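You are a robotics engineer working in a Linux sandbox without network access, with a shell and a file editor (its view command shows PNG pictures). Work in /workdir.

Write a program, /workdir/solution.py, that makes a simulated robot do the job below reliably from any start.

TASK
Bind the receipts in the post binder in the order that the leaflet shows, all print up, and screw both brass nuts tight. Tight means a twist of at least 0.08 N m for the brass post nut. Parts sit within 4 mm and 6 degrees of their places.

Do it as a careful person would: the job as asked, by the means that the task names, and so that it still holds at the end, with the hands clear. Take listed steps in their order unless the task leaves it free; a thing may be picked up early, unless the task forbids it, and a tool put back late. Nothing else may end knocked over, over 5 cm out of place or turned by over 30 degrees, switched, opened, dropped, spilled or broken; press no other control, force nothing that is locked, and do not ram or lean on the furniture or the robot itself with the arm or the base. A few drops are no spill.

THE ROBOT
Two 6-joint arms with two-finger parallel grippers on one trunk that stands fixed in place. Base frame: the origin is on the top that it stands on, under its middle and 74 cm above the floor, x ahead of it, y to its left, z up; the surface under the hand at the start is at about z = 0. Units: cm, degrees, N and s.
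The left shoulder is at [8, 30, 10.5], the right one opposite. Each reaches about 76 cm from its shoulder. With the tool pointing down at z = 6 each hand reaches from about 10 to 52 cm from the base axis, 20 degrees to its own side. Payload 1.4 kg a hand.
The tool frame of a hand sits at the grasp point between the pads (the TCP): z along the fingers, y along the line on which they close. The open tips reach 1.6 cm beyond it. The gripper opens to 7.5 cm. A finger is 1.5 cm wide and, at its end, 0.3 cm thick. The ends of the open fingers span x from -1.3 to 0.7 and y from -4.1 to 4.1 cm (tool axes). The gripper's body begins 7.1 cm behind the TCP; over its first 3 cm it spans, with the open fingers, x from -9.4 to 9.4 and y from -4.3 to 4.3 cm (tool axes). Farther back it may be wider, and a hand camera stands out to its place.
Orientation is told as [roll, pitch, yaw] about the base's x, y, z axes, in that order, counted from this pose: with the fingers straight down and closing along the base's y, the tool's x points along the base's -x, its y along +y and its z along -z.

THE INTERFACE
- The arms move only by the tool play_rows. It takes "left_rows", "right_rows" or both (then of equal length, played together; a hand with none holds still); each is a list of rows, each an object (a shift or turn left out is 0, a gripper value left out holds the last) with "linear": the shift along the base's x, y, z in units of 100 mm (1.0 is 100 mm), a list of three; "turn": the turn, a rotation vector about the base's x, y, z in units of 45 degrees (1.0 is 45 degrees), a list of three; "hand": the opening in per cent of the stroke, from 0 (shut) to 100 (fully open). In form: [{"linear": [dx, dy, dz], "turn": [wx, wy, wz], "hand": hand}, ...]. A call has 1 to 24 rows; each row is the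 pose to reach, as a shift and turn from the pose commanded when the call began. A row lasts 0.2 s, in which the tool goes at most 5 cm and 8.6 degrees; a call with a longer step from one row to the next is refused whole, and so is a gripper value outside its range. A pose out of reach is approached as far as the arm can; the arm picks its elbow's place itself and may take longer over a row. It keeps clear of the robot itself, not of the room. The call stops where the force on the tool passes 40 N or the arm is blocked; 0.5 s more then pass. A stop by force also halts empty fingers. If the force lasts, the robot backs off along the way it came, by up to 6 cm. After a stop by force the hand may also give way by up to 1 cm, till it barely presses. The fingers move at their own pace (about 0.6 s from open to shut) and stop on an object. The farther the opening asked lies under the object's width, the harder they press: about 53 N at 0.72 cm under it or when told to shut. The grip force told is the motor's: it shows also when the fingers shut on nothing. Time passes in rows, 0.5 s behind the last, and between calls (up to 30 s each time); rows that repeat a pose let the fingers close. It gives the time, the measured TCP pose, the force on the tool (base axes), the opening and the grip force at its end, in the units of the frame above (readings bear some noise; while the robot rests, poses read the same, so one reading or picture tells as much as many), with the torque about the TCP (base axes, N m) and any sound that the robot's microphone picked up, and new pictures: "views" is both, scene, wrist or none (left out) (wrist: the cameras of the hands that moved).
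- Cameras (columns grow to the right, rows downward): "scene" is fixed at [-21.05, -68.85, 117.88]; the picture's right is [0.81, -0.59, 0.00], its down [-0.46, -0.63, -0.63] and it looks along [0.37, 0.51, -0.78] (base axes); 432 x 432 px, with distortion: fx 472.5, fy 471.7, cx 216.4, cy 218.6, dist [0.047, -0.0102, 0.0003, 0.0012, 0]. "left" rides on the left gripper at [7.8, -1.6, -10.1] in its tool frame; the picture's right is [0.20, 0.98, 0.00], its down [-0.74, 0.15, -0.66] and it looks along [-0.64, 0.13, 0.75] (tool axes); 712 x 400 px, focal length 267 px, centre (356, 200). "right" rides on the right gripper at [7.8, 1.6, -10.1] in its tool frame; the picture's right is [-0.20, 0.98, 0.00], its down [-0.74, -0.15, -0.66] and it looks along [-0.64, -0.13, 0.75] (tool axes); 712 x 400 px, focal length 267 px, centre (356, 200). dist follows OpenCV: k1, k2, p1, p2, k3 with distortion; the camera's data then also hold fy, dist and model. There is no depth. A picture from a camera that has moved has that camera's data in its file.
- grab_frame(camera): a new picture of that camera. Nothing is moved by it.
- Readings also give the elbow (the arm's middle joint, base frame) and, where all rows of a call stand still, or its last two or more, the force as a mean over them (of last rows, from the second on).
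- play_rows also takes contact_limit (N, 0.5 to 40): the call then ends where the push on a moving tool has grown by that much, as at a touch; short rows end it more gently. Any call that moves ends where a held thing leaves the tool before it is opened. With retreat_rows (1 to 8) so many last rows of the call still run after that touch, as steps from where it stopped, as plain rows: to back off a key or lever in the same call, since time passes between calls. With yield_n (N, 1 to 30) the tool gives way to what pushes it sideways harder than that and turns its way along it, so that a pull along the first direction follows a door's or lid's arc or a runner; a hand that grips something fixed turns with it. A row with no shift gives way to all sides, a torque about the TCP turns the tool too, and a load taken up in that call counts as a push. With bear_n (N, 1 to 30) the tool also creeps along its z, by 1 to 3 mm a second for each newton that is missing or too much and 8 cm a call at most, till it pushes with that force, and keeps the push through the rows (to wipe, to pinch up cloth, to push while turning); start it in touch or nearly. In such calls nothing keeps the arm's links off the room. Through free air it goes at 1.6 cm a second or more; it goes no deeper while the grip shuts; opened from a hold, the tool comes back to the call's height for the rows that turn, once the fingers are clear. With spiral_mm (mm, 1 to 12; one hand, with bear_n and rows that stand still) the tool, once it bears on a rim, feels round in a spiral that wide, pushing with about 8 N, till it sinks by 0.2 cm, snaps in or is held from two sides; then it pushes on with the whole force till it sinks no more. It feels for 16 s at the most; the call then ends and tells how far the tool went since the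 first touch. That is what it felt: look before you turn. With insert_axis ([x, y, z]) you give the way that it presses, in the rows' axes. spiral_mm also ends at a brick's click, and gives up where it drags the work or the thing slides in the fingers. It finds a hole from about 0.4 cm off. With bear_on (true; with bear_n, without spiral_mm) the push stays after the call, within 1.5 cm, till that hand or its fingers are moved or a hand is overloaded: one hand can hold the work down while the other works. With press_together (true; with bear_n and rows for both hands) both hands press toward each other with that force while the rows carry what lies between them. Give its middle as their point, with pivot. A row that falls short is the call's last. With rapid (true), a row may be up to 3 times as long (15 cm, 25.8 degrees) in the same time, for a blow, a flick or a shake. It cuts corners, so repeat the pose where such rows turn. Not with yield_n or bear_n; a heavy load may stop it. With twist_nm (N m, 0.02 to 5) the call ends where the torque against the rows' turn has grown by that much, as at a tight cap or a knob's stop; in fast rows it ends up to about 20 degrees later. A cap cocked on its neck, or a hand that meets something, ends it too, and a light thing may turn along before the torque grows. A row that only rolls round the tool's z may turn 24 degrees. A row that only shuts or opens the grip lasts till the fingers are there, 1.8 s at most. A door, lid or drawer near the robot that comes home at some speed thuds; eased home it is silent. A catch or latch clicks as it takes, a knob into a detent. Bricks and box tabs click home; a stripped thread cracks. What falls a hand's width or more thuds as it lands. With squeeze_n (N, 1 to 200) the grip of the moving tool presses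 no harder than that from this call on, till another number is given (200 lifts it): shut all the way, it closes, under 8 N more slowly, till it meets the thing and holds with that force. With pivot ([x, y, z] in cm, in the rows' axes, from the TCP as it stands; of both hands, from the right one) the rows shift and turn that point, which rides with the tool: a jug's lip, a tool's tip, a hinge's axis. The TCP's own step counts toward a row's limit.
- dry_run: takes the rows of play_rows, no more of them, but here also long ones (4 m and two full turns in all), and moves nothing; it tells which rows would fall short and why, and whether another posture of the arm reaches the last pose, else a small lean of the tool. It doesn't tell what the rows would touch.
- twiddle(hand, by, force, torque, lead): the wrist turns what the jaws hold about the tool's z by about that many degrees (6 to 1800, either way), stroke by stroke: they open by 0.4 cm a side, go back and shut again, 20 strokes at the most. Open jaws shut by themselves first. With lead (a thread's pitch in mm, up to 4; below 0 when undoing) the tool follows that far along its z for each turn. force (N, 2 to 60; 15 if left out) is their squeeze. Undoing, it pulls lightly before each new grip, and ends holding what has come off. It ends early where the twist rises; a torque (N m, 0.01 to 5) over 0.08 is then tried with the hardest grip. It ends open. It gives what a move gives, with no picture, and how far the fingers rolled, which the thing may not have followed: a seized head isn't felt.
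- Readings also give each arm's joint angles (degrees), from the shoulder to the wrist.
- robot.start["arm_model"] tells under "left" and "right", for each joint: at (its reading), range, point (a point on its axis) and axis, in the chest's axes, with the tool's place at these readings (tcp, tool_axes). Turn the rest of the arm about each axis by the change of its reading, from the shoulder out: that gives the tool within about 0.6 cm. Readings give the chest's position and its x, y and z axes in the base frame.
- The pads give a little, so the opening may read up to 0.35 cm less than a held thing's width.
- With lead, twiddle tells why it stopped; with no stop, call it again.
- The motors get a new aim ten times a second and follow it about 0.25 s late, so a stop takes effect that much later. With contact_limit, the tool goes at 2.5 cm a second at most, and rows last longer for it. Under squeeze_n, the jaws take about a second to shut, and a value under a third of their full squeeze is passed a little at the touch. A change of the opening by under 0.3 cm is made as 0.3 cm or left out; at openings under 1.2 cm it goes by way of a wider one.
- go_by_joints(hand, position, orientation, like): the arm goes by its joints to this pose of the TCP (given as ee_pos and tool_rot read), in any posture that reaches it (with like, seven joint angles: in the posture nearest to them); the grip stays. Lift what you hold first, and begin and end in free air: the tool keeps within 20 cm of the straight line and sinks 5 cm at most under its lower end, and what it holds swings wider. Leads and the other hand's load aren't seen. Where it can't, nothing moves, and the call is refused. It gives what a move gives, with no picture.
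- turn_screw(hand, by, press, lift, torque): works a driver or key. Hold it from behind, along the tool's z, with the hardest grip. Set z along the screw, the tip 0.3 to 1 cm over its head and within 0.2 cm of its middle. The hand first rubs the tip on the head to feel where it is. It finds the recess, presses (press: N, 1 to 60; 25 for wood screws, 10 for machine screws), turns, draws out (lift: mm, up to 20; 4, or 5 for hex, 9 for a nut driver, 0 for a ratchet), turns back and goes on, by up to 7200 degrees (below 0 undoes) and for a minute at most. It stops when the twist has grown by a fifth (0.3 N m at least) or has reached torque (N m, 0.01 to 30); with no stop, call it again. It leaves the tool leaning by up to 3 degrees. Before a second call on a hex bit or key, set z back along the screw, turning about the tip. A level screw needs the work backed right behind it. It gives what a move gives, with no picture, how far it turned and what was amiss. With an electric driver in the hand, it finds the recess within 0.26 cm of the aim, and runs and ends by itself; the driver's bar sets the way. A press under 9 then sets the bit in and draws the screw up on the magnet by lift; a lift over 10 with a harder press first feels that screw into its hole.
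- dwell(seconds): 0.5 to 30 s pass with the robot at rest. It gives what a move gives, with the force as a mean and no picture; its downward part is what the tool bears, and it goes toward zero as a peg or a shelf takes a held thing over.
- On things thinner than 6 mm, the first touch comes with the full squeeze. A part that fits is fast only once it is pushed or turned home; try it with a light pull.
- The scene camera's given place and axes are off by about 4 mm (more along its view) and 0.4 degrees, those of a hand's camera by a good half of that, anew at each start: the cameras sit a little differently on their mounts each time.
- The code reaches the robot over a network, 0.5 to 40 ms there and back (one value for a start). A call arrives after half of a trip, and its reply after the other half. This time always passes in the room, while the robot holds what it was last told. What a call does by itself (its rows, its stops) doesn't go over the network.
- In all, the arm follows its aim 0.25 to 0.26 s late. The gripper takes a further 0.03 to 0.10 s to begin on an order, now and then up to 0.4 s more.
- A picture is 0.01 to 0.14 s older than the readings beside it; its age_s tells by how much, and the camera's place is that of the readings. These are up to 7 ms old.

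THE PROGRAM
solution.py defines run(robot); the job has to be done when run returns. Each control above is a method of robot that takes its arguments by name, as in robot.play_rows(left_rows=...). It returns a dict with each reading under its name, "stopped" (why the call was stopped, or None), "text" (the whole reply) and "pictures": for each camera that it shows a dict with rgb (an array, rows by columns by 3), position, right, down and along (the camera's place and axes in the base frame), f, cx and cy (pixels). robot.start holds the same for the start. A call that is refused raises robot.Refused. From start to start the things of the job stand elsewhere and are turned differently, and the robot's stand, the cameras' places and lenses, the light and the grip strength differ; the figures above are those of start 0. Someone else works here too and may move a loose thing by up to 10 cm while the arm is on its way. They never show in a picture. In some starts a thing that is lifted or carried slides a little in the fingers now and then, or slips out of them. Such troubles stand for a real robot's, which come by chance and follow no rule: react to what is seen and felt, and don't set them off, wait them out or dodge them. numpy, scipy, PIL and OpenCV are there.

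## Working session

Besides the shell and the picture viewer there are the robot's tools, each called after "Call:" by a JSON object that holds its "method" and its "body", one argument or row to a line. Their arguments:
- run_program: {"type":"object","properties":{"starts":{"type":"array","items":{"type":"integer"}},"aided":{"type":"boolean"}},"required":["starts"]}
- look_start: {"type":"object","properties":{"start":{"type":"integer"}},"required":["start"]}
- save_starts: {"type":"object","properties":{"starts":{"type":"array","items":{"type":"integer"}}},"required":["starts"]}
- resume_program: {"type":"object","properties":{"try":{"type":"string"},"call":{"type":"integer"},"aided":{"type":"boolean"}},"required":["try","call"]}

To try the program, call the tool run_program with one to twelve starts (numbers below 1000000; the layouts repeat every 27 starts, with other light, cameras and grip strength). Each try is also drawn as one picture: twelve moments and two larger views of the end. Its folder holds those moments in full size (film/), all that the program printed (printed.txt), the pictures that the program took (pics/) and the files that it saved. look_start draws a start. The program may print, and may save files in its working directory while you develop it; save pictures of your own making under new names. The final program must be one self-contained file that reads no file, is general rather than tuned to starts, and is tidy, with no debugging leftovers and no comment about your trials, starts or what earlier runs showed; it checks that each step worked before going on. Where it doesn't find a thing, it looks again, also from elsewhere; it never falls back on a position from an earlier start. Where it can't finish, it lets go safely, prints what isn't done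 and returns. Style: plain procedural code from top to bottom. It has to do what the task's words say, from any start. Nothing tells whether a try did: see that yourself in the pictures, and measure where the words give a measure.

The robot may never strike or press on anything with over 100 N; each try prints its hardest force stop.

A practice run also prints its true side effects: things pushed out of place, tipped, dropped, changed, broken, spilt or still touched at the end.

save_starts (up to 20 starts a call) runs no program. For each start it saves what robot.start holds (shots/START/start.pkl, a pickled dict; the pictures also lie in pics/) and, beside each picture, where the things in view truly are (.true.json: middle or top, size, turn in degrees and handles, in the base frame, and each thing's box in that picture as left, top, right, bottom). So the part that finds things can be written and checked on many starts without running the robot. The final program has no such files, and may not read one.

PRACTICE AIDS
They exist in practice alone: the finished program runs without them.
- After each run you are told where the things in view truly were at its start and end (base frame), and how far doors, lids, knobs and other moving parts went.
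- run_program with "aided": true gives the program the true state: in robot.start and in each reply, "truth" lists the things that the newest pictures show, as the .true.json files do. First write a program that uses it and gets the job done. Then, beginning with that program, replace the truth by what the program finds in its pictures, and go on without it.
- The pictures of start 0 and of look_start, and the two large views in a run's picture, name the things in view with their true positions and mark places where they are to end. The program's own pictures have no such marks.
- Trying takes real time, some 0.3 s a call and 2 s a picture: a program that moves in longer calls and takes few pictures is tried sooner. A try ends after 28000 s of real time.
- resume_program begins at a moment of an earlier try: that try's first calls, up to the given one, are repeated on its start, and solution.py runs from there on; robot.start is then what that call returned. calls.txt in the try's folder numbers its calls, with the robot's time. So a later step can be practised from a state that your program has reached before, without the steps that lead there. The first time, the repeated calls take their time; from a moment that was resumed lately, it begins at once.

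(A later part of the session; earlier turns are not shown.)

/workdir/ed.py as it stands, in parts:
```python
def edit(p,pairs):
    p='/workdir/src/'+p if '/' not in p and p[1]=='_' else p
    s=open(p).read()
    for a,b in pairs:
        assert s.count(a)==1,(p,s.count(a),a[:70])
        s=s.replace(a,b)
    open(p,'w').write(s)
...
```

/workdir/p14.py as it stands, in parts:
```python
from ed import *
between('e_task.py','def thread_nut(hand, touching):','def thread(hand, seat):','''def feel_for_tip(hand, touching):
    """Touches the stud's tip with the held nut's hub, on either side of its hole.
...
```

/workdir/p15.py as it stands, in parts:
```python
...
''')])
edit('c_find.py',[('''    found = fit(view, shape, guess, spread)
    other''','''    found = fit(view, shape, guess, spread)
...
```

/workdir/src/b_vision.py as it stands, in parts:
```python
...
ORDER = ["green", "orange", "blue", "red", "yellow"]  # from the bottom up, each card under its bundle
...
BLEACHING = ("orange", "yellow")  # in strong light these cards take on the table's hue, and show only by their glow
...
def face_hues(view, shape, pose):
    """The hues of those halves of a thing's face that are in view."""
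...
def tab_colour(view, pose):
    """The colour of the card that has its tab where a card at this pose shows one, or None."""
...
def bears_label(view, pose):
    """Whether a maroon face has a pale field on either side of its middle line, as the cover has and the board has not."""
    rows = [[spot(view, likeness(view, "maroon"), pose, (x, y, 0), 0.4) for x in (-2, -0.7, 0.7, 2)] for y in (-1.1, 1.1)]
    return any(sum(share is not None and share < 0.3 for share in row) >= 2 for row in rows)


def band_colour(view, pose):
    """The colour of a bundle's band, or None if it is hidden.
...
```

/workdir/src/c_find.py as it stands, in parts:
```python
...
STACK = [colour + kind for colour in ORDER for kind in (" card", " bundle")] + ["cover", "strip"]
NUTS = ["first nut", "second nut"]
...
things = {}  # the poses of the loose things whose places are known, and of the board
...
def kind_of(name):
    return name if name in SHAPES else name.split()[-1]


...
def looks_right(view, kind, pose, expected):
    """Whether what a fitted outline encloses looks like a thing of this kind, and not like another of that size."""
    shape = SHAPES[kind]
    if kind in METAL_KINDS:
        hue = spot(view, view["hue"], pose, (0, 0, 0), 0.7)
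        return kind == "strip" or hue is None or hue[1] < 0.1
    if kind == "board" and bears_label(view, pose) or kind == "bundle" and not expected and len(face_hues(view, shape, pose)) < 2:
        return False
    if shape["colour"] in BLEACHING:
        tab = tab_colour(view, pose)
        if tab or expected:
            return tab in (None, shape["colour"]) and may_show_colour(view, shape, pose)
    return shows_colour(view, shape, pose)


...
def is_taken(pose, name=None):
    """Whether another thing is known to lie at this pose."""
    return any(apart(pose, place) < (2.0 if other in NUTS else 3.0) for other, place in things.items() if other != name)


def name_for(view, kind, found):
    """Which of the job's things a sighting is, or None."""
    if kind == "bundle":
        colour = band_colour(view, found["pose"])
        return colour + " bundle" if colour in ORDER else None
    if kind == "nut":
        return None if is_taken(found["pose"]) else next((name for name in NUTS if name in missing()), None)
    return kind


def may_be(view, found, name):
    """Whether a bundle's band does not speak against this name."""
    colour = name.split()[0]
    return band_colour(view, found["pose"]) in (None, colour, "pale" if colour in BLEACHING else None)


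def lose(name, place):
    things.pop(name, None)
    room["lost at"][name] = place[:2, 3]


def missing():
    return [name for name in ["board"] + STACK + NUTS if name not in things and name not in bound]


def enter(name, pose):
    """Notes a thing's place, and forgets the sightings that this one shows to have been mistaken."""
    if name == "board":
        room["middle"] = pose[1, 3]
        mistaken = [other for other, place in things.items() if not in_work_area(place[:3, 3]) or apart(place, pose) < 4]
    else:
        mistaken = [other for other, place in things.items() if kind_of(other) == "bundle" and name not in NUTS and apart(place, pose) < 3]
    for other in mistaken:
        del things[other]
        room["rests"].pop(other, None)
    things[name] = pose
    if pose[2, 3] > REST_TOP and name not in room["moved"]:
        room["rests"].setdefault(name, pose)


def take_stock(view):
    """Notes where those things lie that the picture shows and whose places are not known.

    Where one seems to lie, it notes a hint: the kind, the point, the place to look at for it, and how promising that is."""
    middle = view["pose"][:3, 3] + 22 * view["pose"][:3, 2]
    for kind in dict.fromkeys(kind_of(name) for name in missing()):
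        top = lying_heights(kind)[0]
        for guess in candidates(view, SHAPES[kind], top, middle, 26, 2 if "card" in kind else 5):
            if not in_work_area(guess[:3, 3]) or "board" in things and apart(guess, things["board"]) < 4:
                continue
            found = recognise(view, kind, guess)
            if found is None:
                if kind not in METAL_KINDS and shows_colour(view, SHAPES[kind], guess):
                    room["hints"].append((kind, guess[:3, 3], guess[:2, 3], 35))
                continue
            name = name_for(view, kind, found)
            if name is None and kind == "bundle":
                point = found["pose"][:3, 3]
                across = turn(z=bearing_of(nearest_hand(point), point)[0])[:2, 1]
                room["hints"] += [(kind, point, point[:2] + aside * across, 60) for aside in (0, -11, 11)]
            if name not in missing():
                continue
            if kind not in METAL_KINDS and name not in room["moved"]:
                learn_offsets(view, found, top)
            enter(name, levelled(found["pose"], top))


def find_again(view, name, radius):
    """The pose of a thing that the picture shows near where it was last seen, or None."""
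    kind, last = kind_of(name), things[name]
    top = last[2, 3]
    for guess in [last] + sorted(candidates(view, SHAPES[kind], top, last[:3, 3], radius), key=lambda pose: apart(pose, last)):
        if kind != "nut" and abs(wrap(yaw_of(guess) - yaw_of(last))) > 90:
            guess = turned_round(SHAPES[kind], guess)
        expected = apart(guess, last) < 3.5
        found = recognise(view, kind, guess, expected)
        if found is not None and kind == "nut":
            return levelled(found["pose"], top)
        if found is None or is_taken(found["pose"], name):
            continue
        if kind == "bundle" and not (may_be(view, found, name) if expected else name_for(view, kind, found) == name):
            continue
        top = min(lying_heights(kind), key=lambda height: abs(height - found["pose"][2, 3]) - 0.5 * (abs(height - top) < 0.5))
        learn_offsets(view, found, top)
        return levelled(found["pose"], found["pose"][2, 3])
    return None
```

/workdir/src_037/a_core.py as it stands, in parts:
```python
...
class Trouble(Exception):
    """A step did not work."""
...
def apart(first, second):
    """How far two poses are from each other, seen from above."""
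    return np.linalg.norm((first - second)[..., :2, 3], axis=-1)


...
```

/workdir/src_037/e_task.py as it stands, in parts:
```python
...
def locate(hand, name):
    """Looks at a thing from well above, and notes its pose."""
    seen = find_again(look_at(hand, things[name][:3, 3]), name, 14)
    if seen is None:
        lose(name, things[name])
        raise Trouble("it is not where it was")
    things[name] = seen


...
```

View /workdir/v/a.png

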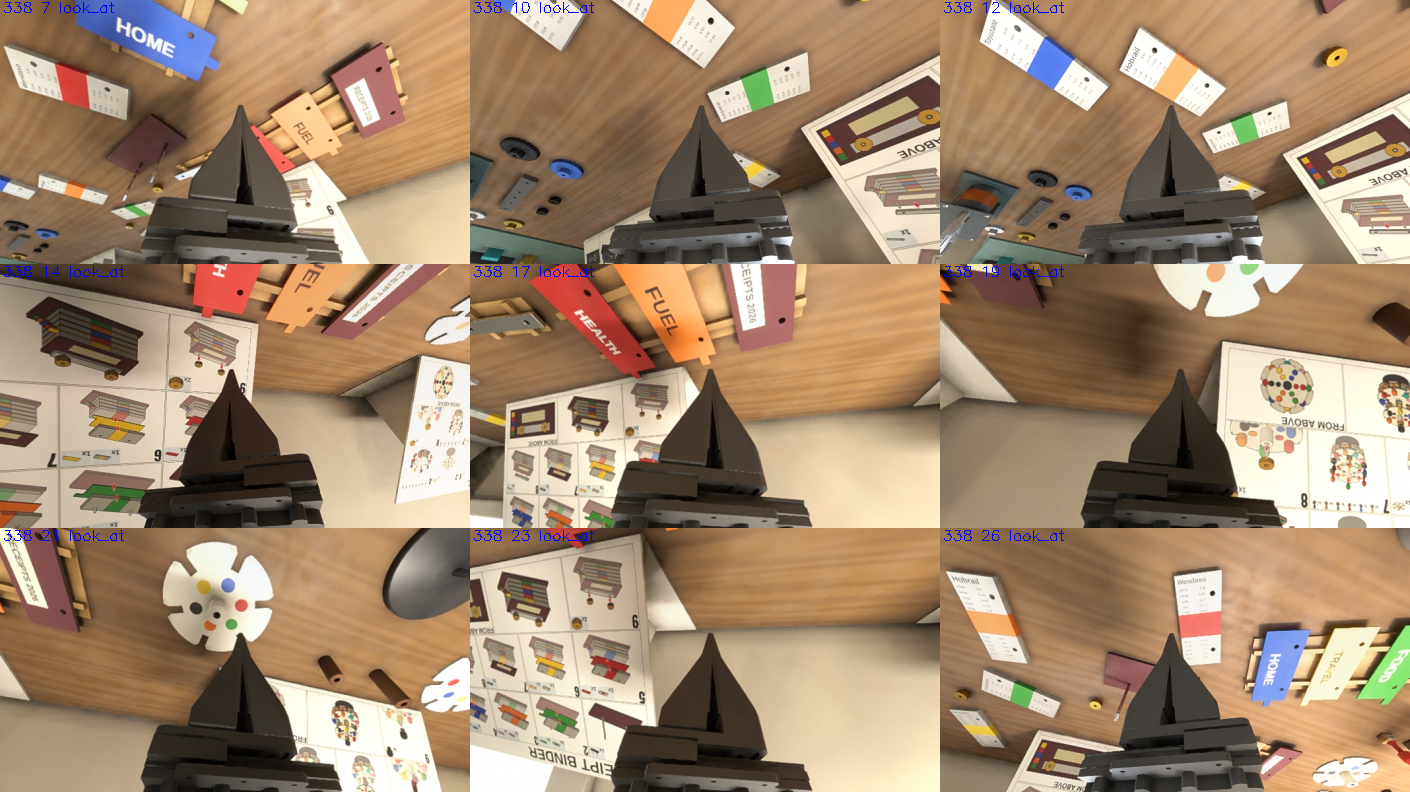

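```bash
cd /workdir && cat > p17.py <<'E'
from ed import *
edit('c_find.py',[
('''    if kind == "board" and bears_label(view, pose) or kind == "bundle" and not expected and len(face_hues(view, shape, pose)) < 2:
        return False
''','''    if kind == "board" and bears_label(view, pose):
        return False
    if kind == "bundle" and not expected and (len(face_hues(view, shape, pose)) < 2 or tab_colour(view, pose) in BLEACHING):
        return False
'''),
('name not in NUTS and apart(place, pose) < 3]','name not in NUTS and apart(place, pose) < 4]'),
('''        colour = band_colour(view, found["pose"])
        return colour + " bundle" if colour in ORDER else None
''','''        colour = band_colour(view, found["pose"])
        if colour == "pale":
            return by_elimination(found["pose"])
        return colour and colour + " bundle"
'''),
('''def name_for(view, kind, found):''','''def by_elimination(pose):
    """Which bundle one with a bleached band has to be, if only one is missing and no other can have been moved to this pose."""
    bundles = [name for name in STACK if kind_of(name) == "bundle"]
    left = [name for name in bundles if name in missing()]
    rivals = [things[name] for name in bundles if name in things and name.split()[0] in BLEACHING]
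    certain = len(left) == 1 and left[0].split()[0] in BLEACHING and all(apart(rival, pose) > 12 for rival in rivals)
    return left[0] if certain and not is_taken(pose) else None


def name_for(view, kind, found):'''),
('''room["hints"] += [(kind, point, point[:2] + aside * across, 60) for aside in (0, -11, 11)]''',
 '''room["hints"] += [(kind, point, point[:2] + aside * across, 60 - abs(aside)) for aside in (0, -11, 11, -20, 20)]'''),
('''        if kind == "bundle" and not (may_be(view, found, name) if expected else name_for(view, kind, found) == name):
''','''        if kind == "bundle" and not (may_be(view, found, name) if expected else name_for(view, kind, found) == name):
''')])
edit('e_task.py',[('''        lose(name, things[name])
        raise Trouble("it is not where it was")''','''        for doubtful in [other for other in things if other != "board" and apart(things[other], things[name]) < 5]:
            lose(doubtful, things[doubtful])
        raise Trouble("it is not where it was")''')])
E
python3 p17.py; grep -n "second nut\|first nut" runs/037_start329/notes.txt | grep -v "stroke\|top first" | cut -c1-200 | head -44; sed -n 309,316p runs/037_start329/notes.txt | cut -c1-150
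```

```text
299:[412 755s] == relay first nut right straight lean 16 along -1 [32.    4.24  1.3 ] [ 0.  0. 60.] from [ 51.63 -14.13   1.3 ] [ 0.  0. -0.] 0
300:[415 761s] close first nut [-1.03 -0.16  0.  ] [0. 0. 0.] N[61.0, 2.0, 0.7] y165.0 t0 z[0.0, 1.3] N[51.4, -14.3, 0.7] y-101.0 t0 z[0.0, 1.3]
302:[419 766s] held first nut ag 1.00 seen 0.51 d [ 0.01 -0.06 -0.15] [ 0.07 -0.01 -0.  ] N[61.0, 2.0, 0.7] y165.0 t0 z[0.0, 1.3] N[51.3, -14.5, 4.4] y-95.0 t1 z[3.7, 5.1] 
303:[423 774s] == plan first nut left straight lean 0 along -0 [-4.    1.7   8.45] [  0.   0. 100.] from [32.    4.24  1.3 ] [ 0.  0. 60.]
309:[430 790s] close first nut [-1.11 -0.04  0.  ] [  0.   0. -60.] N[61.0, 2.0, 0.7] y165.0 t0 z[0.0, 1.3] N[32.9, 3.9, 0.7] y-55.0 t0 z[0.0, 1.3]
311:[435 798s] held first nut ag 1.00 seen 0.45 d [ 0.11 -0.01  0.02] [-0.06  0.31 -0.  ] N[61.0, 2.0, 0.7] y165.0 t0 z[0.0, 1.3] N[32.9, 3.9, 4.5] y-65.0 t1 z[3.9, 5.2] 
312:[437 802s] held first nut ag 0.85 seen 0.43 d [-0.05 -0.03 -0.09] [ 0.02 -0.03 -0.  ] N[61.0, 2.0, 0.7] y165.0 t0 z[0.0, 1.3] N[33.9, 31.8, 11.2] y-16.0 t2 z[10.5, 11.9] 
315:[443 814s] TROUBLE first nut it is not over the stud
316:[450 826s] == plan first nut left straight lean 8 along -0 [-4.    1.7   8.45] [ -0.   0. 100.] from [31.5  3.2  1.3] [  0.   0. -40.]
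322:[456 840s] close first nut [ 0.25 -0.08  0.  ] [ 0.  0. -0.] N[61.0, 2.0, 0.7] y165.0 t0 z[0.0, 1.3] N[33.1, 3.6, 0.7] y-63.0 t0 z[0.0, 1.3]
324:[460 845s] held first nut ag 1.00 seen 0.40 d [ 0.1  -0.01  0.22] [ 0.15 -1.58 -0.  ] N[61.0, 2.0, 0.7] y165.0 t0 z[0.0, 1.3] N[33.1, 3.4, 4.8] y-63.0 t1 z[4.1, 5.4] 
326:[461 849s] TROUBLE first nut a move was stopped
349:[503 934s] == relay first nut right straight lean 42 along -1 [34.   10.24  1.3 ] [ 0.  0. 60.] from [61.06  1.24  1.3 ] [0. 0. 0.] 0
350:[506 940s] close first nut [-0.79  1.11  0.  ] [ 0.  0. -0.] N[61.0, 2.0, 0.7] y165.0 t0 z[0.0, 1.3] N[36.9, 23.7, 0.7] y-25.0 t0 z[0.0, 1.3]
351:[509 943s] close first nut [-0.    0.01  0.  ] [0. 0. 0.] N[61.0, 2.0, 0.7] y165.0 t0 z[0.0, 1.3] N[36.9, 23.7, 0.7] y-25.0 t0 z[0.0, 1.3]
353:[515 954s] held first nut ag 0.88 seen 0.51 d [-0.11  0.02  0.12] [ 0.4  -0.18  0.  ] N[60.9, 1.9, 5.0] y164.0 t0 z[4.3, 5.6] N[36.9, 23.7, 0.7] y-25.0 t0 z[0.0, 1.3] 
354:[519 963s] == plan first nut left straight lean -5 along -0 [-4.    1.7   8.45] [  0.   0. 180.] from [34.   10.24  1.3 ] [ 0.  0. 60.]
360:[527 983s] close first nut [-0.43 -0.16  0.  ] [ 0.  0. -0.] N[35.2, 10.3, 0.7] y-176.0 t0 z[0.0, 1.3] N[36.9, 23.7, 0.7] y-25.0 t0 z[0.0, 1.3]
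362:[531 988s] held first nut ag 1.00 seen 0.49 d [0.09 0.19 0.02] [-0.19  0.59 -0.  ] N[35.3, 10.4, 4.6] y-177.0 t1 z[3.9, 5.3] N[36.9, 23.7, 0.7] y-25.0 t0 z[0.0, 1.3] 
363:[534 995s] held first nut ag 0.91 seen 0.49 d [-0.09 -0.01  0.14] [ 0.38  0.47 -0.  ] N[34.3, 31.7, 11.3] y-49.0 t1 z[10.7, 12.0] N[36.9, 23.7, 0.7] y-25.0 t0 z[0.0, 1.3] 
403:[651 1346s] == relay second nut right straight lean 0 along -0 [26.    0.24  1.3 ] [ 0.  0. 60.] from [ 49.54 -14.69   1.3 ] [0. 0. 0.] 0
404:[654 1353s] close second nut None N[34.3, 31.9, 8.0] y-50.0 t0 z[7.4, 8.7] N[36.9, 23.7, 0.7] y-25.0 t0 z[0.0, 1.3]
405:[656 1358s] TROUBLE second nut it is not where it was
406:[693 1420s] == plan second nut left straight lean -5 along -0 [4.   1.7  8.45] [ -0.   0. 160.] from [35.66 23.85  1.3 ] [ 0.  0. -0.]
411:[700 1438s] close second nut None N[34.3, 31.9, 8.0] y-50.0 t0 z[7.4, 8.7] N[36.9, 23.7, 0.7] y-25.0 t0 z[0.0, 1.3]
412:[702 1440s] TROUBLE second nut it is not where it was
413:[721 1471s] == plan second nut left straight lean -10 along 0 [4.   1.7  8.45] [  0.  -0. 180.] from [35.64 23.86  1.3 ] [0. 0. 0.]
418:[728 1491s] close second nut None N[34.3, 31.9, 8.0] y-50.0 t0 z[7.4, 8.7] N[36.9, 23.7, 0.7] y-25.0 t0 z[0.0, 1.3]
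419:[730 1493s] TROUBLE second nut it is not where it was
420:[749 1525s] == plan second nut left straight lean -10 along 0 [4.   1.7  8.45] [  0.  -0. 180.] from [35.66 23.82  1.3 ] [ 0.  0. -0.]
425:[756 1545s] close second nut None N[34.3, 31.9, 8.0] y-50.0 t0 z[7.4, 8.7] N[36.9, 23.7, 0.7] y-25.0 t0 z[0.0, 1.3]
426:[758 1547s] TROUBLE second nut it is not where it was
427:[777 1579s] == plan second nut left straight lean 0 along -0 [4.   1.7  8.45] [ 0.  0. 80.] from [35.62 23.88  1.3 ] [0. 0. 0.]
432:[781 1589s] TROUBLE second nut another grip is needed
433:[784 1593s] == plan second nut left straight lean -5 along -0 [4.   1.7  8.45] [  0.   0. 160.] from [35.62 23.88  1.3 ] [0. 0. 0.]
438:[790 1608s] close second nut None N[34.3, 31.9, 8.0] y-50.0 t0 z[7.4, 8.7] N[36.9, 23.7, 0.7] y-25.0 t0 z[0.0, 1.3]
439:[792 1610s] TROUBLE second nut it is not where it was
440:[811 1641s] == plan second nut left straight lean -20 along 0 [4.   1.7  8.45] [ -0.  -0. 180.] from [35.67 23.75  1.3 ] [0. 0. 0.]
445:[818 1659s] close second nut [-0.7 -0.   0. ] [0. 0. 0.] N[34.3, 31.9, 8.0] y-50.0 t0 z[7.4, 8.7] N[36.9, 23.7, 0.7] y-25.0 t0 z[0.0, 1.3]
447:[822 1664s] held second nut ag 0.81 seen 0.47 d [ 0.   -0.05 -0.11] [-0.15 -0.05 -0.  ] N[34.3, 31.9, 8.0] y-50.0 t0 z[7.4, 8.7] N[36.8, 23.8, 4.9] y-23.0 t0 z[4.2, 5.5] 
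448:[824 1669s] held second nut ag 0.76 seen 0.47 d [-0.    0.02  0.02] [-0.08 -0.25 -0.  ] N[34.3, 31.9, 8.0] y-50.0 t0 z[7.4, 8.7] N[34.0, 23.6, 11.5] y64.0 t1 z[10.8, 12.1] 
455:[838 1695s] top second nut ag 0.70 seen 1.00 d [-0.02  0.11  8.67] [-0.02  0.01 -0.  ] N[34.3, 31.8, 8.0] y-50.0 t0 z[7.4, 8.7] N[34.0, 23.8, 8.5] y64.0 t0 z[7.8, 9.1] T[32.4, 27.3] y-92.0 t0 z[0.
458:[841 1702s] top second nut ag 0.96 seen 1.00 d [0.01 0.14 8.45] [ 0.24  0.04 -0.  ] N[34.3, 31.8, 8.0] y-50.0 t0 z[7.4, 8.7] N[34.0, 23.8, 8.5] y64.0 t0 z[7.8, 9.1] T[32.4, 27.3] y-92.0 t0 z[0.0, 
[430 790s] close first nut [-1.11 -0.04  0.  ] [  0.   0. -60.] N[61.0, 2.0, 0.7] y165.0 t0 z[0.0, 1.3] N[32.9, 3.9, 0.7] y-55.0 t0 z[0.0, 1.3]
[433 797s] gripped [-0.07 -0.02 -0.08] F [1.5, -0.3, 4.5] T [-0.03, 0.07, -0.08] w 1.98 g 50.1
[435 798s] held first nut ag 1.00 seen 0.45 d [ 0.11 -0.01  0.02] [-0.06  0.31 -0.  ] N[61.0, 2.0, 0.7] y165.0 t0 z[0.0, 1.3] N[32.9, 3.9, 4.5] y-65.0
[437 802s] held first nut ag 0.85 seen 0.43 d [-0.05 -0.03 -0.09] [ 0.02 -0.03 -0.  ] N[61.0, 2.0, 0.7] y165.0 t0 z[0.0, 1.3] N[33.9, 31.8, 11.2] y-16
[439 807s] dip [-0.07  0.17] exp [-0.03 -0.05] gap 0.60 sunk 0.60 F [-6.1, 0.6, 2.9] T [-0.1, -0.22, 0.06] w 1.95 g 50.5
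[442 813s] dip [ 0.06 -0.36] exp [-0.03 -0.05] gap 0.55 sunk 0.24 F [-6.1, 0.7, 6.3] T [-0.02, -0.04, 0.02] w 1.95 g 50.1
[443 814s] TROUBLE first nut it is not over the stud
[450 826s] == plan first nut left straight lean 8 along -0 [-4.    1.7   8.45] [ -0.   0. 100.] from [31.5  3.2  1.3] [  0.   0. -40.]
```

```bash
cd /workdir && wc -l src/*.py && ls | head -100 | tr '\n' ' ' && cat mk mkfinal
```

```text
  257 src/a_core.py
  484 src/b_vision.py
  186 src/c_find.py
  344 src/d_plan.py
  652 src/e_task.py
 1923 total
NOTES.md __pycache__ bands.pkl bands0.pkl bands1.pkl colours.pkl dev.py dv.py dv_old.py e1.py e2.py e3.py e4.py e5.py e6.py e7.py ed.py fp_0.pkl fp_1.pkl lay.py layouts mk mkfinal mont.py nt o1.txt o2.txt off1.py off2.py off3.py p1.py p10.py p11.py p12.py p13.py p14.py p15.py p16.py p17.py p2.py p3.py p4.py p5.py p6.py p7.py p8.py p9.py pics pics.py r1.py r2.py rec_0.pkl rec_1.pkl runs s1.py s2.py s3.py s3p.py s4.py s5.py shots solution.py src src_031 src_033 src_034 src_036 src_037 src_v1 start0 strip_c.pkl strip_r0.pkl strip_r1.pkl studs.pkl sum.py t1.py t10.py t100.py t101.py t102.py t103.py t11.py t12.py t13.py t14.py t15.py t16.py t17.py t18.py t19.py t2.py t20.py t21.py t22.py t23.py t24.py t25.py t26.py t27.py t28.py #!/bin/bash
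cd /workdir; cat src/[a-e]_*.py dev.py "$@" > solution.py; python3 -m py_compile solution.py
#!/usr/bin/env python3
import glob,re,py_compile
text=''.join(open(f).read() for f in sorted(glob.glob('/workdir/src/[a-e]_*.py')))
text=''.join(l for l in text.splitlines(True) if not re.match(r'\s*note\(',l))
assert 'note(' not in text.replace('Notes','')
open('/workdir/solution.py','w').write(text)
py_compile.compile('/workdir/solution.py',doraise=True)
print(len(text.splitlines()),'lines')
```

```bash
cd /workdir && cat src/a_core.py
```

```text
"""Binds the receipts in the post binder.  Units: cm, degrees, N.  Poses are 4 x 4 matrices."""
import itertools

import cv2
import numpy as np
from scipy.spatial.transform import Rotation

# ---------------------------------------------------------------- the robot

SIDE = {"left": 1, "right": -1}
DOWN = np.diag([-1.0, 1.0, -1.0, 1.0])
LIMITS = np.array([[-148, 173], [-88, 118], [2, 175], [-88, 88], [2, 178], [-118, 118]], float)
LAG = np.array([0.3, 1.0, 1.0, 0.8, 0.85, 0.9])  # how far friction keeps a joint behind its command
SLACK = np.array([0.25, 0.08, 0.08, 0.15, 0.3, 0.2])  # play between a motor and its link
RUN_UP = np.array([1.0, 1.5, 2.0, -2.1, 2.5, 2.0])  # joint steps that together lower the tool about straight
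FINGER_END = 1.6
FINGER_MIDDLE = -0.2

arms = {}
room = {}


class Trouble(Exception):
    """A step did not work."""


# ---------------------------------------------------------------- geometry

def shift(x=0.0, y=0.0, z=0.0):
    pose = np.eye(4)
    pose[:3, 3] = x, y, z
    return pose


def turn(x=0.0, y=0.0, z=0.0):
    pose = np.eye(4)
    pose[:3, :3] = cv2.Rodrigues(np.radians([x, y, z]))[0]
    return pose


def nudge(step):
    return shift(*step[:3]) @ turn(*step[3:])


def turn_of(pose):
    return Rotation.from_matrix(pose[:3, :3]).as_rotvec(degrees=True)


def yaw_of(pose):
    return np.degrees(np.arctan2(pose[1, 0], pose[0, 0]))


def wrap(angle):
    return (angle + 180) % 360 - 180


def inverse(pose):
    return np.linalg.inv(pose)


def carry(pose, points):
    return np.asarray(points) @ pose[:3, :3].T + pose[:3, 3]


def carry_each(poses, points):
    return np.asarray(points) @ poses[..., :3, :3].swapaxes(-1, -2) + poses[..., None, :3, 3]


def apart(first, second):
    """How far two poses are from each other, seen from above."""
    return np.linalg.norm((first - second)[..., :2, 3], axis=-1)


def lying(x, y, z, yaw):
    return shift(x, y, z) @ turn(z=yaw)


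def levelled(pose, z):
    return lying(pose[0, 3], pose[1, 3], z, yaw_of(pose))


def slopes(function, at, step=1e-3):
    """The value of a vector function and its Jacobian."""
    value = function(at)
    return value, np.stack([(function(at + step * unit) - value) / step for unit in np.eye(len(at))], axis=-1)


# ---------------------------------------------------------------- kinematics

def links(hand, q):
    """The frames of the elbow, the wrist's pitch joint and the tool."""
    side = SIDE[hand]
    elbow = shift(6, 30 * side, 10.5) @ turn(z=-side * q[0]) @ shift(x=2) @ turn(y=q[1]) @ shift(z=26.4)
    wrist = elbow @ turn(y=q[2]) @ shift(-6, 0, 24.5) @ turn(y=q[3])
    tool = wrist @ shift(z=7.4) @ turn(x=-side * (q[4] - 90)) @ turn(z=-side * q[5]) @ shift(4.4, 0, 16.63)
    return elbow, wrist, tool


def forward(hand, q):
    return links(hand, q)[2]


def backward(hand, pose):
    """The joint angles for a tool pose, or for each of many.  Where the arm is too short, the elbow's is far past its end."""
    side = SIDE[hand]
    x, y, z = (pose[..., :3, :] @ [-4.4, 0, -16.63, 1] - [6, 30 * side, 10.5]).T
    ahead, left, up = (pose[..., row, :3].T for row in range(3))
    swing = np.arctan2(y, x)
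    radial, across = ahead * np.cos(swing) + left * np.sin(swing), left * np.cos(swing) - ahead * np.sin(swing)
    sideways, pitch = np.arcsin(np.clip(-across[2], -1, 1)), np.arctan2(radial[2], up[2]) % (2 * np.pi)
    out, rise = np.hypot(x, y) - 2 - 7.4 * np.sin(pitch), z - 7.4 * np.cos(pitch)
    upper, lower = 26.4, np.hypot(6, 24.5)
    cosine = (out ** 2 + rise ** 2 - upper ** 2 - lower ** 2) / (2 * upper * lower)
    bend = np.arccos(np.clip(cosine, -1, 1)) - (cosine > 1)
    shoulder = np.arctan2(out, rise) - np.arctan2(lower * np.sin(bend), upper + lower * cosine)
    elbow = bend + np.arctan2(6, 24.5)
    sine, cosine = np.sin(pitch), np.cos(pitch)
    roll = np.arctan2(across[0] * np.cos(sideways) + (radial[0] * sine + up[0] * cosine) * np.sin(sideways), radial[0] * cosine - up[0] * sine)
    return np.degrees([-side * swing, shoulder, elbow, pitch - shoulder - elbow, np.pi / 2 - side * sideways, -side * roll]).T


def tool_pose(hand):
    """Where the tool truly is: its readings with the offsets that the pictures have shown."""
    return forward(hand, arms[hand]["q"] + arms[hand]["offset"])


def joints_for(hand, pose):
    """The joint readings at which the tool is truly at this pose."""
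    return backward(hand, pose) - arms[hand]["offset"]


def leeway(q):
    """How many degrees the joints are from their ends, and the elbow from being straight."""
    return np.minimum(np.minimum(q - LIMITS[:, 0], LIMITS[:, 1] - q).min(axis=-1), (q[..., 2] - 22) / 3)


# ---------------------------------------------------------------- moving

def read_pose(reply, hand):
    pose = shift(*reply[hand + "_ee_pos"])
    pose[:3, :3] = Rotation.from_euler("xyz", reply[hand + "_tool_rot"], degrees=True).as_matrix()
    return pose @ DOWN


def take_readings(reply):
    for hand, arm in arms.items():
        arm["q"] = backward(hand, read_pose(reply, hand))
        arm["width"], arm["squeeze"] = reply[hand + "_gripper_width"], reply[hand + "_grasp_force"]


def start_arms(robot):
    room["robot"] = robot
    for hand, side in SIDE.items():
        mount = shift(7.81, -1.61 * side, -10.09)
        mount[:3, :3] = [[0.2030 * side, -0.7386, -0.6428], [0.9792, 0.1531 * side, 0.1332 * side], [0, -0.6565, 0.7543]]
        arms[hand] = dict(aim=read_pose(robot.start, hand), bias=np.zeros(6), offset=np.zeros(6),
                          doubt=np.eye(6) * 2.0 ** 2, mount=mount, cast=np.zeros(2), holds=None)
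    take_readings(robot.start)
    for arm in arms.values():
        arm["seen_at"] = arm["q"]


def play(hand, commands, opening=None, again=True, **options):
    """Sends the joint commands as rows; once more if a force from before stops the very first.  False if they were cut short."""
    arm = arms[hand]
    aims = [arm["aim"]]
    for command in commands:
        first, last = aims[-1], forward(hand, np.clip(command, LIMITS[:, 0] + 0.7, LIMITS[:, 1] - 0.7))
        way, rotation = last[:3, 3] - first[:3, 3], turn_of(last @ inverse(first))
        count = int(max(np.linalg.norm(way) / 4.9, np.linalg.norm(rotation) / 8.4)) + 1
        for part in np.arange(1, count + 1) / count:
            aims.append(turn(*rotation * part) @ first)
            aims[-1][:3, 3] = first[:3, 3] + way * part
    for begin in range(1, len(aims), 24):
        rows = []
        for aim in aims[begin:begin + 24]:
            rows.append({"linear": ((aim - arm["aim"])[:3, 3] / 10).tolist(),
                         "turn": (turn_of(aim @ inverse(arm["aim"])) / 45).tolist()})
            if opening is not None:
                rows[-1]["hand"] = float(np.clip(opening / 7.5 * 100, 0, 100))
        reply = room["robot"].play_rows(**{hand + "_rows": rows}, **options)
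        take_readings(reply)
        arm["aim"], arm["stopped by"] = aims[begin:begin + 24][-1], reply["stopped"] or ""
        if reply["stopped"] or "out of reach" in reply["text"]:
            arm["aim"] = read_pose(reply, hand)
            at_once = begin == 1 and "in row 1 " in arm["stopped by"] and "force" in arm["stopped by"]
            return again and at_once and play(hand, commands, opening, False, **options)
    return True


def follow(hand, path, opening=None, **options):
    """Moves through joint readings, with each joint's command ahead by what its friction takes."""
    arm = arms[hand]
    last, push, commands = arm["q"], np.zeros(6), []
    for q in path:
        moves = np.abs(q - last) > 0.12
        push, last = np.where(moves, np.sign(q - last), push), np.where(moves, q, last)
        commands.append(q + arm["bias"] + push * LAG)
    return play(hand, commands + commands[-1:], opening, **options)


def joint_line(hand, first, last):
    """Steps from one set of joint angles to another, slow at both ends."""
    a, b = forward(hand, first), forward(hand, last)
    size = max(np.linalg.norm((a - b)[:3, 3]) / 3.0, np.abs(last - first).max() / 5.5)
    count = int(size + min(size, 1.0)) + 1
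    parts = np.arange(1, count + 1) / count
    return [first + (last - first) * part for part in (parts + parts ** 2 * (3 - 2 * parts)) / 2]


def reach(hand, pose):
    q = joints_for(hand, pose)
    if leeway(q) < -2:
        raise Trouble("a pose is out of reach")
    return q


def slide(hand, pose, opening=None, step=1.5):
    """Takes the tool straight to a pose near by."""
    first = tool_pose(hand)
    way, rotation = pose[:3, 3] - first[:3, 3], turn_of(pose @ inverse(first))
    count = int(max(np.linalg.norm(way), np.linalg.norm(rotation) / 3) / step) + 1
    path = []
    for part in np.arange(1, count + 1) / count:
        between = turn(*rotation * part) @ first
        between[:3, 3] = first[:3, 3] + way * part
        path.append(reach(hand, between))
    if not follow(hand, path, opening):
        raise Trouble("a move was stopped")


def approach(hand, q, opening=None, learn=0.5):
    """Comes down on these joint readings with every joint going the same way as always, which takes up its play."""
    arm = arms[hand]
    lag = np.sign(RUN_UP) * LAG
    run_up = [q - RUN_UP - lag] * 3 + [q + lag - RUN_UP * left for left in (1, 0.65, 0.35, 0.15, 0, 0, 0)]
    if not play(hand, [command + arm["bias"] for command in run_up], opening):
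        raise Trouble("a move was stopped")
    arm["bias"] = np.clip(arm["bias"] + learn * (q - arm["q"]), -1.5, 1.5)


def shoulder_turn(hand, q, depth):
    """The turn of the shoulder alone that lowers the tool by so much."""
    unit = np.eye(6)[1]
    return unit * depth / (forward(hand, q) - forward(hand, q + unit))[2, 3]


def dip(hand, depth):
    """Lowers the tool by the shoulder alone, so that the other joints stay where friction holds them."""
    arm = arms[hand]
    change = shoulder_turn(hand, arm["q"], depth)
    change += np.sign(change) * LAG
    play(hand, [arm["q"] + arm["bias"] + change * part for part in (0.2, 0.4, 0.6, 0.8, 1, 1)])


def set_fingers(hand, opening, squeeze=200):
    play(hand, [backward(hand, arms[hand]["aim"])], opening, squeeze_n=squeeze)
```

```bash
cd /workdir && cat src/c_find.py
```

```text
# ---------------------------------------------------------------- finding things

STACK = [colour + kind for colour in ORDER for kind in (" card", " bundle")] + ["cover", "strip"]
NUTS = ["first nut", "second nut"]
METAL_KINDS = ("nut", "strip")

things = {}  # the poses of the loose things whose places are known, and of the board
bound = []  # the things that are on the posts, from the bottom up
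tight = []  # the nuts that are screwed tight


def kind_of(name):
    return name if name in SHAPES else name.split()[-1]


def shape_of(name):
    return SHAPES[kind_of(name)]


def lying_heights(kind):
    """The heights at which a thing's top may be, the likelier first."""
    height = SHAPES[kind]["size"][2]
    return [height] if kind in ("board", "bundle", "nut") else [height + REST_TOP, height]


def turned_round(shape, pose):
    return pose @ shift(x=shape["middle"]) @ turn(z=180) @ shift(x=-shape["middle"])


def marks(view, kind, pose):
    """How plainly the holes or posts that tell a thing's way round show at this pose."""
    if kind == "board":
        return post_contrast(view, pose)
    return hole_contrast(view, pose, [np.zeros(3)] if kind == "nut" else SHAPES[kind]["holes"])


def looks_right(view, kind, pose, expected):
    """Whether what a fitted outline encloses looks like a thing of this kind, and not like another of that size."""
    shape = SHAPES[kind]
    if kind in METAL_KINDS:
        hue = spot(view, view["hue"], pose, (0, 0, 0), 0.7)
        return kind == "strip" or hue is None or hue[1] < 0.1
    if kind == "board" and bears_label(view, pose):
        return False
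    if kind == "bundle" and not expected and (len(face_hues(view, shape, pose)) < 2 or tab_colour(view, pose) in BLEACHING):
        return False
    if shape["colour"] in BLEACHING:
        tab = tab_colour(view, pose)
        if tab or expected:
            return tab in (None, shape["colour"]) and may_show_colour(view, shape, pose)
    return shows_colour(view, shape, pose)


def recognise(view, kind, guess, expected=False):
    """Fits a thing of this kind near a rough pose, or gives None.  Of a thing that is expected there, less need be in view."""
    shape = SHAPES[kind]
    painted = kind not in METAL_KINDS
    if painted and not may_show_colour(view, shape, guess):
        return None
    spread = {"nut": [1, 1, 0.2, 1, 1, 0.1], "strip": [1, 1, 0.7, 1, 3, 5]}.get(kind, [1, 1, 1, 4, 4, 5])
    found = fit(view, shape, guess, spread)
    if shape["colour"] in BLEACHING:
        found = max(found, fit(view, shape, guess, spread, ()), key=lambda one: one["agree"])
    other = turned_round(shape, found["pose"])
    if painted and marks(view, kind, other) > max(marks(view, kind, found["pose"]), 0.4):
        found = fit(view, shape, other, spread, (4,))
    plain = marks(view, kind, found["pose"])
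    if found["seen"] < (0.45 if expected else 0.6) or plain < (0.25 if expected else 0.4):
        return None
    if found["agree"] < (0.65 if plain > 1 and kind != "board" else 0.78):
        return None
    return found if looks_right(view, kind, found["pose"], expected) else None


def in_work_area(point):
    """Whether a point lies on the part of the table that belongs to this job, in front of the leaflet."""
    if "middle" not in room:
        return 0 < point[0] < LEAFLET_FOOT - 2
    aside = point[1] - room["middle"]
    return 0 < point[0] < (LEAFLET_FOOT if abs(aside) < LEAFLET_HALF - 2 else 72) and RIGHT_END < aside < LEFT_END


def is_taken(pose, name=None):
    """Whether another thing is known to lie at this pose."""
    return any(apart(pose, place) < (2.0 if other in NUTS else 3.0) for other, place in things.items() if other != name)


def by_elimination(pose):
    """Which bundle one with a bleached band has to be, if only one is missing and no other can have been moved to this pose."""
    bundles = [name for name in STACK if kind_of(name) == "bundle"]
    left = [name for name in bundles if name in missing()]
    rivals = [things[name] for name in bundles if name in things and name.split()[0] in BLEACHING]
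    certain = len(left) == 1 and left[0].split()[0] in BLEACHING and all(apart(rival, pose) > 12 for rival in rivals)
    return left[0] if certain and not is_taken(pose) else None


def name_for(view, kind, found):
    """Which of the job's things a sighting is, or None."""
    if kind == "bundle":
        colour = band_colour(view, found["pose"])
        if colour == "pale":
            return by_elimination(found["pose"])
        return colour and colour + " bundle"
    if kind == "nut":
        return None if is_taken(found["pose"]) else next((name for name in NUTS if name in missing()), None)
    return kind


def may_be(view, found, name):
    """Whether a bundle's band does not speak against this name."""
    colour = name.split()[0]
    return band_colour(view, found["pose"]) in (None, colour, "pale" if colour in BLEACHING else None)


def lose(name, place):
    things.pop(name, None)
    room["lost at"][name] = place[:2, 3]


def missing():
    return [name for name in ["board"] + STACK + NUTS if name not in things and name not in bound]


def enter(name, pose):
    """Notes a thing's place, and forgets the sightings that this one shows to have been mistaken."""
    if name == "board":
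        room["middle"] = pose[1, 3]
        mistaken = [other for other, place in things.items() if not in_work_area(place[:3, 3]) or apart(place, pose) < 4]
    else:
        mistaken = [other for other, place in things.items() if kind_of(other) == "bundle" and name not in NUTS and apart(place, pose) < 4]
    for other in mistaken:
        del things[other]
        room["rests"].pop(other, None)
    things[name] = pose
    if pose[2, 3] > REST_TOP and name not in room["moved"]:
        room["rests"].setdefault(name, pose)


def take_stock(view):
    """Notes where those things lie that the picture shows and whose places are not known.

    Where one seems to lie, it notes a hint: the kind, the point, the place to look at for it, and how promising that is."""
    middle = view["pose"][:3, 3] + 22 * view["pose"][:3, 2]
    for kind in dict.fromkeys(kind_of(name) for name in missing()):
        top = lying_heights(kind)[0]
        for guess in candidates(view, SHAPES[kind], top, middle, 26, 2 if "card" in kind else 5):
            if not in_work_area(guess[:3, 3]) or "board" in things and apart(guess, things["board"]) < 4:
                continue
            found = recognise(view, kind, guess)
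            if found is None:
                if kind not in METAL_KINDS and shows_colour(view, SHAPES[kind], guess):
                    room["hints"].append((kind, guess[:3, 3], guess[:2, 3], 35))
                continue
            name = name_for(view, kind, found)
            if name is None and kind == "bundle":
                point = found["pose"][:3, 3]
                across = turn(z=bearing_of(nearest_hand(point), point)[0])[:2, 1]
                room["hints"] += [(kind, point, point[:2] + aside * across, 60 - abs(aside)) for aside in (0, -11, 11, -20, 20)]
            if name not in missing():
                continue
            if kind not in METAL_KINDS and name not in room["moved"]:
                learn_offsets(view, found, top)
            enter(name, levelled(found["pose"], top))


def find_again(view, name, radius):
    """The pose of a thing that the picture shows near where it was last seen, or None."""
    kind, last = kind_of(name), things[name]
    top = last[2, 3]
    for guess in [last] + sorted(candidates(view, SHAPES[kind], top, last[:3, 3], radius), key=lambda pose: apart(pose, last)):
        if kind != "nut" and abs(wrap(yaw_of(guess) - yaw_of(last))) > 90:
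            guess = turned_round(SHAPES[kind], guess)
        expected = apart(guess, last) < 3.5
        found = recognise(view, kind, guess, expected)
        if found is not None and kind == "nut":
            return levelled(found["pose"], top)
        if found is None or is_taken(found["pose"], name):
            continue
        if kind == "bundle" and not (may_be(view, found, name) if expected else name_for(view, kind, found) == name):
            continue
        top = min(lying_heights(kind), key=lambda height: abs(height - found["pose"][2, 3]) - 0.5 * (abs(height - top) < 0.5))
        learn_offsets(view, found, top)
        return levelled(found["pose"], found["pose"][2, 3])
    return None
```

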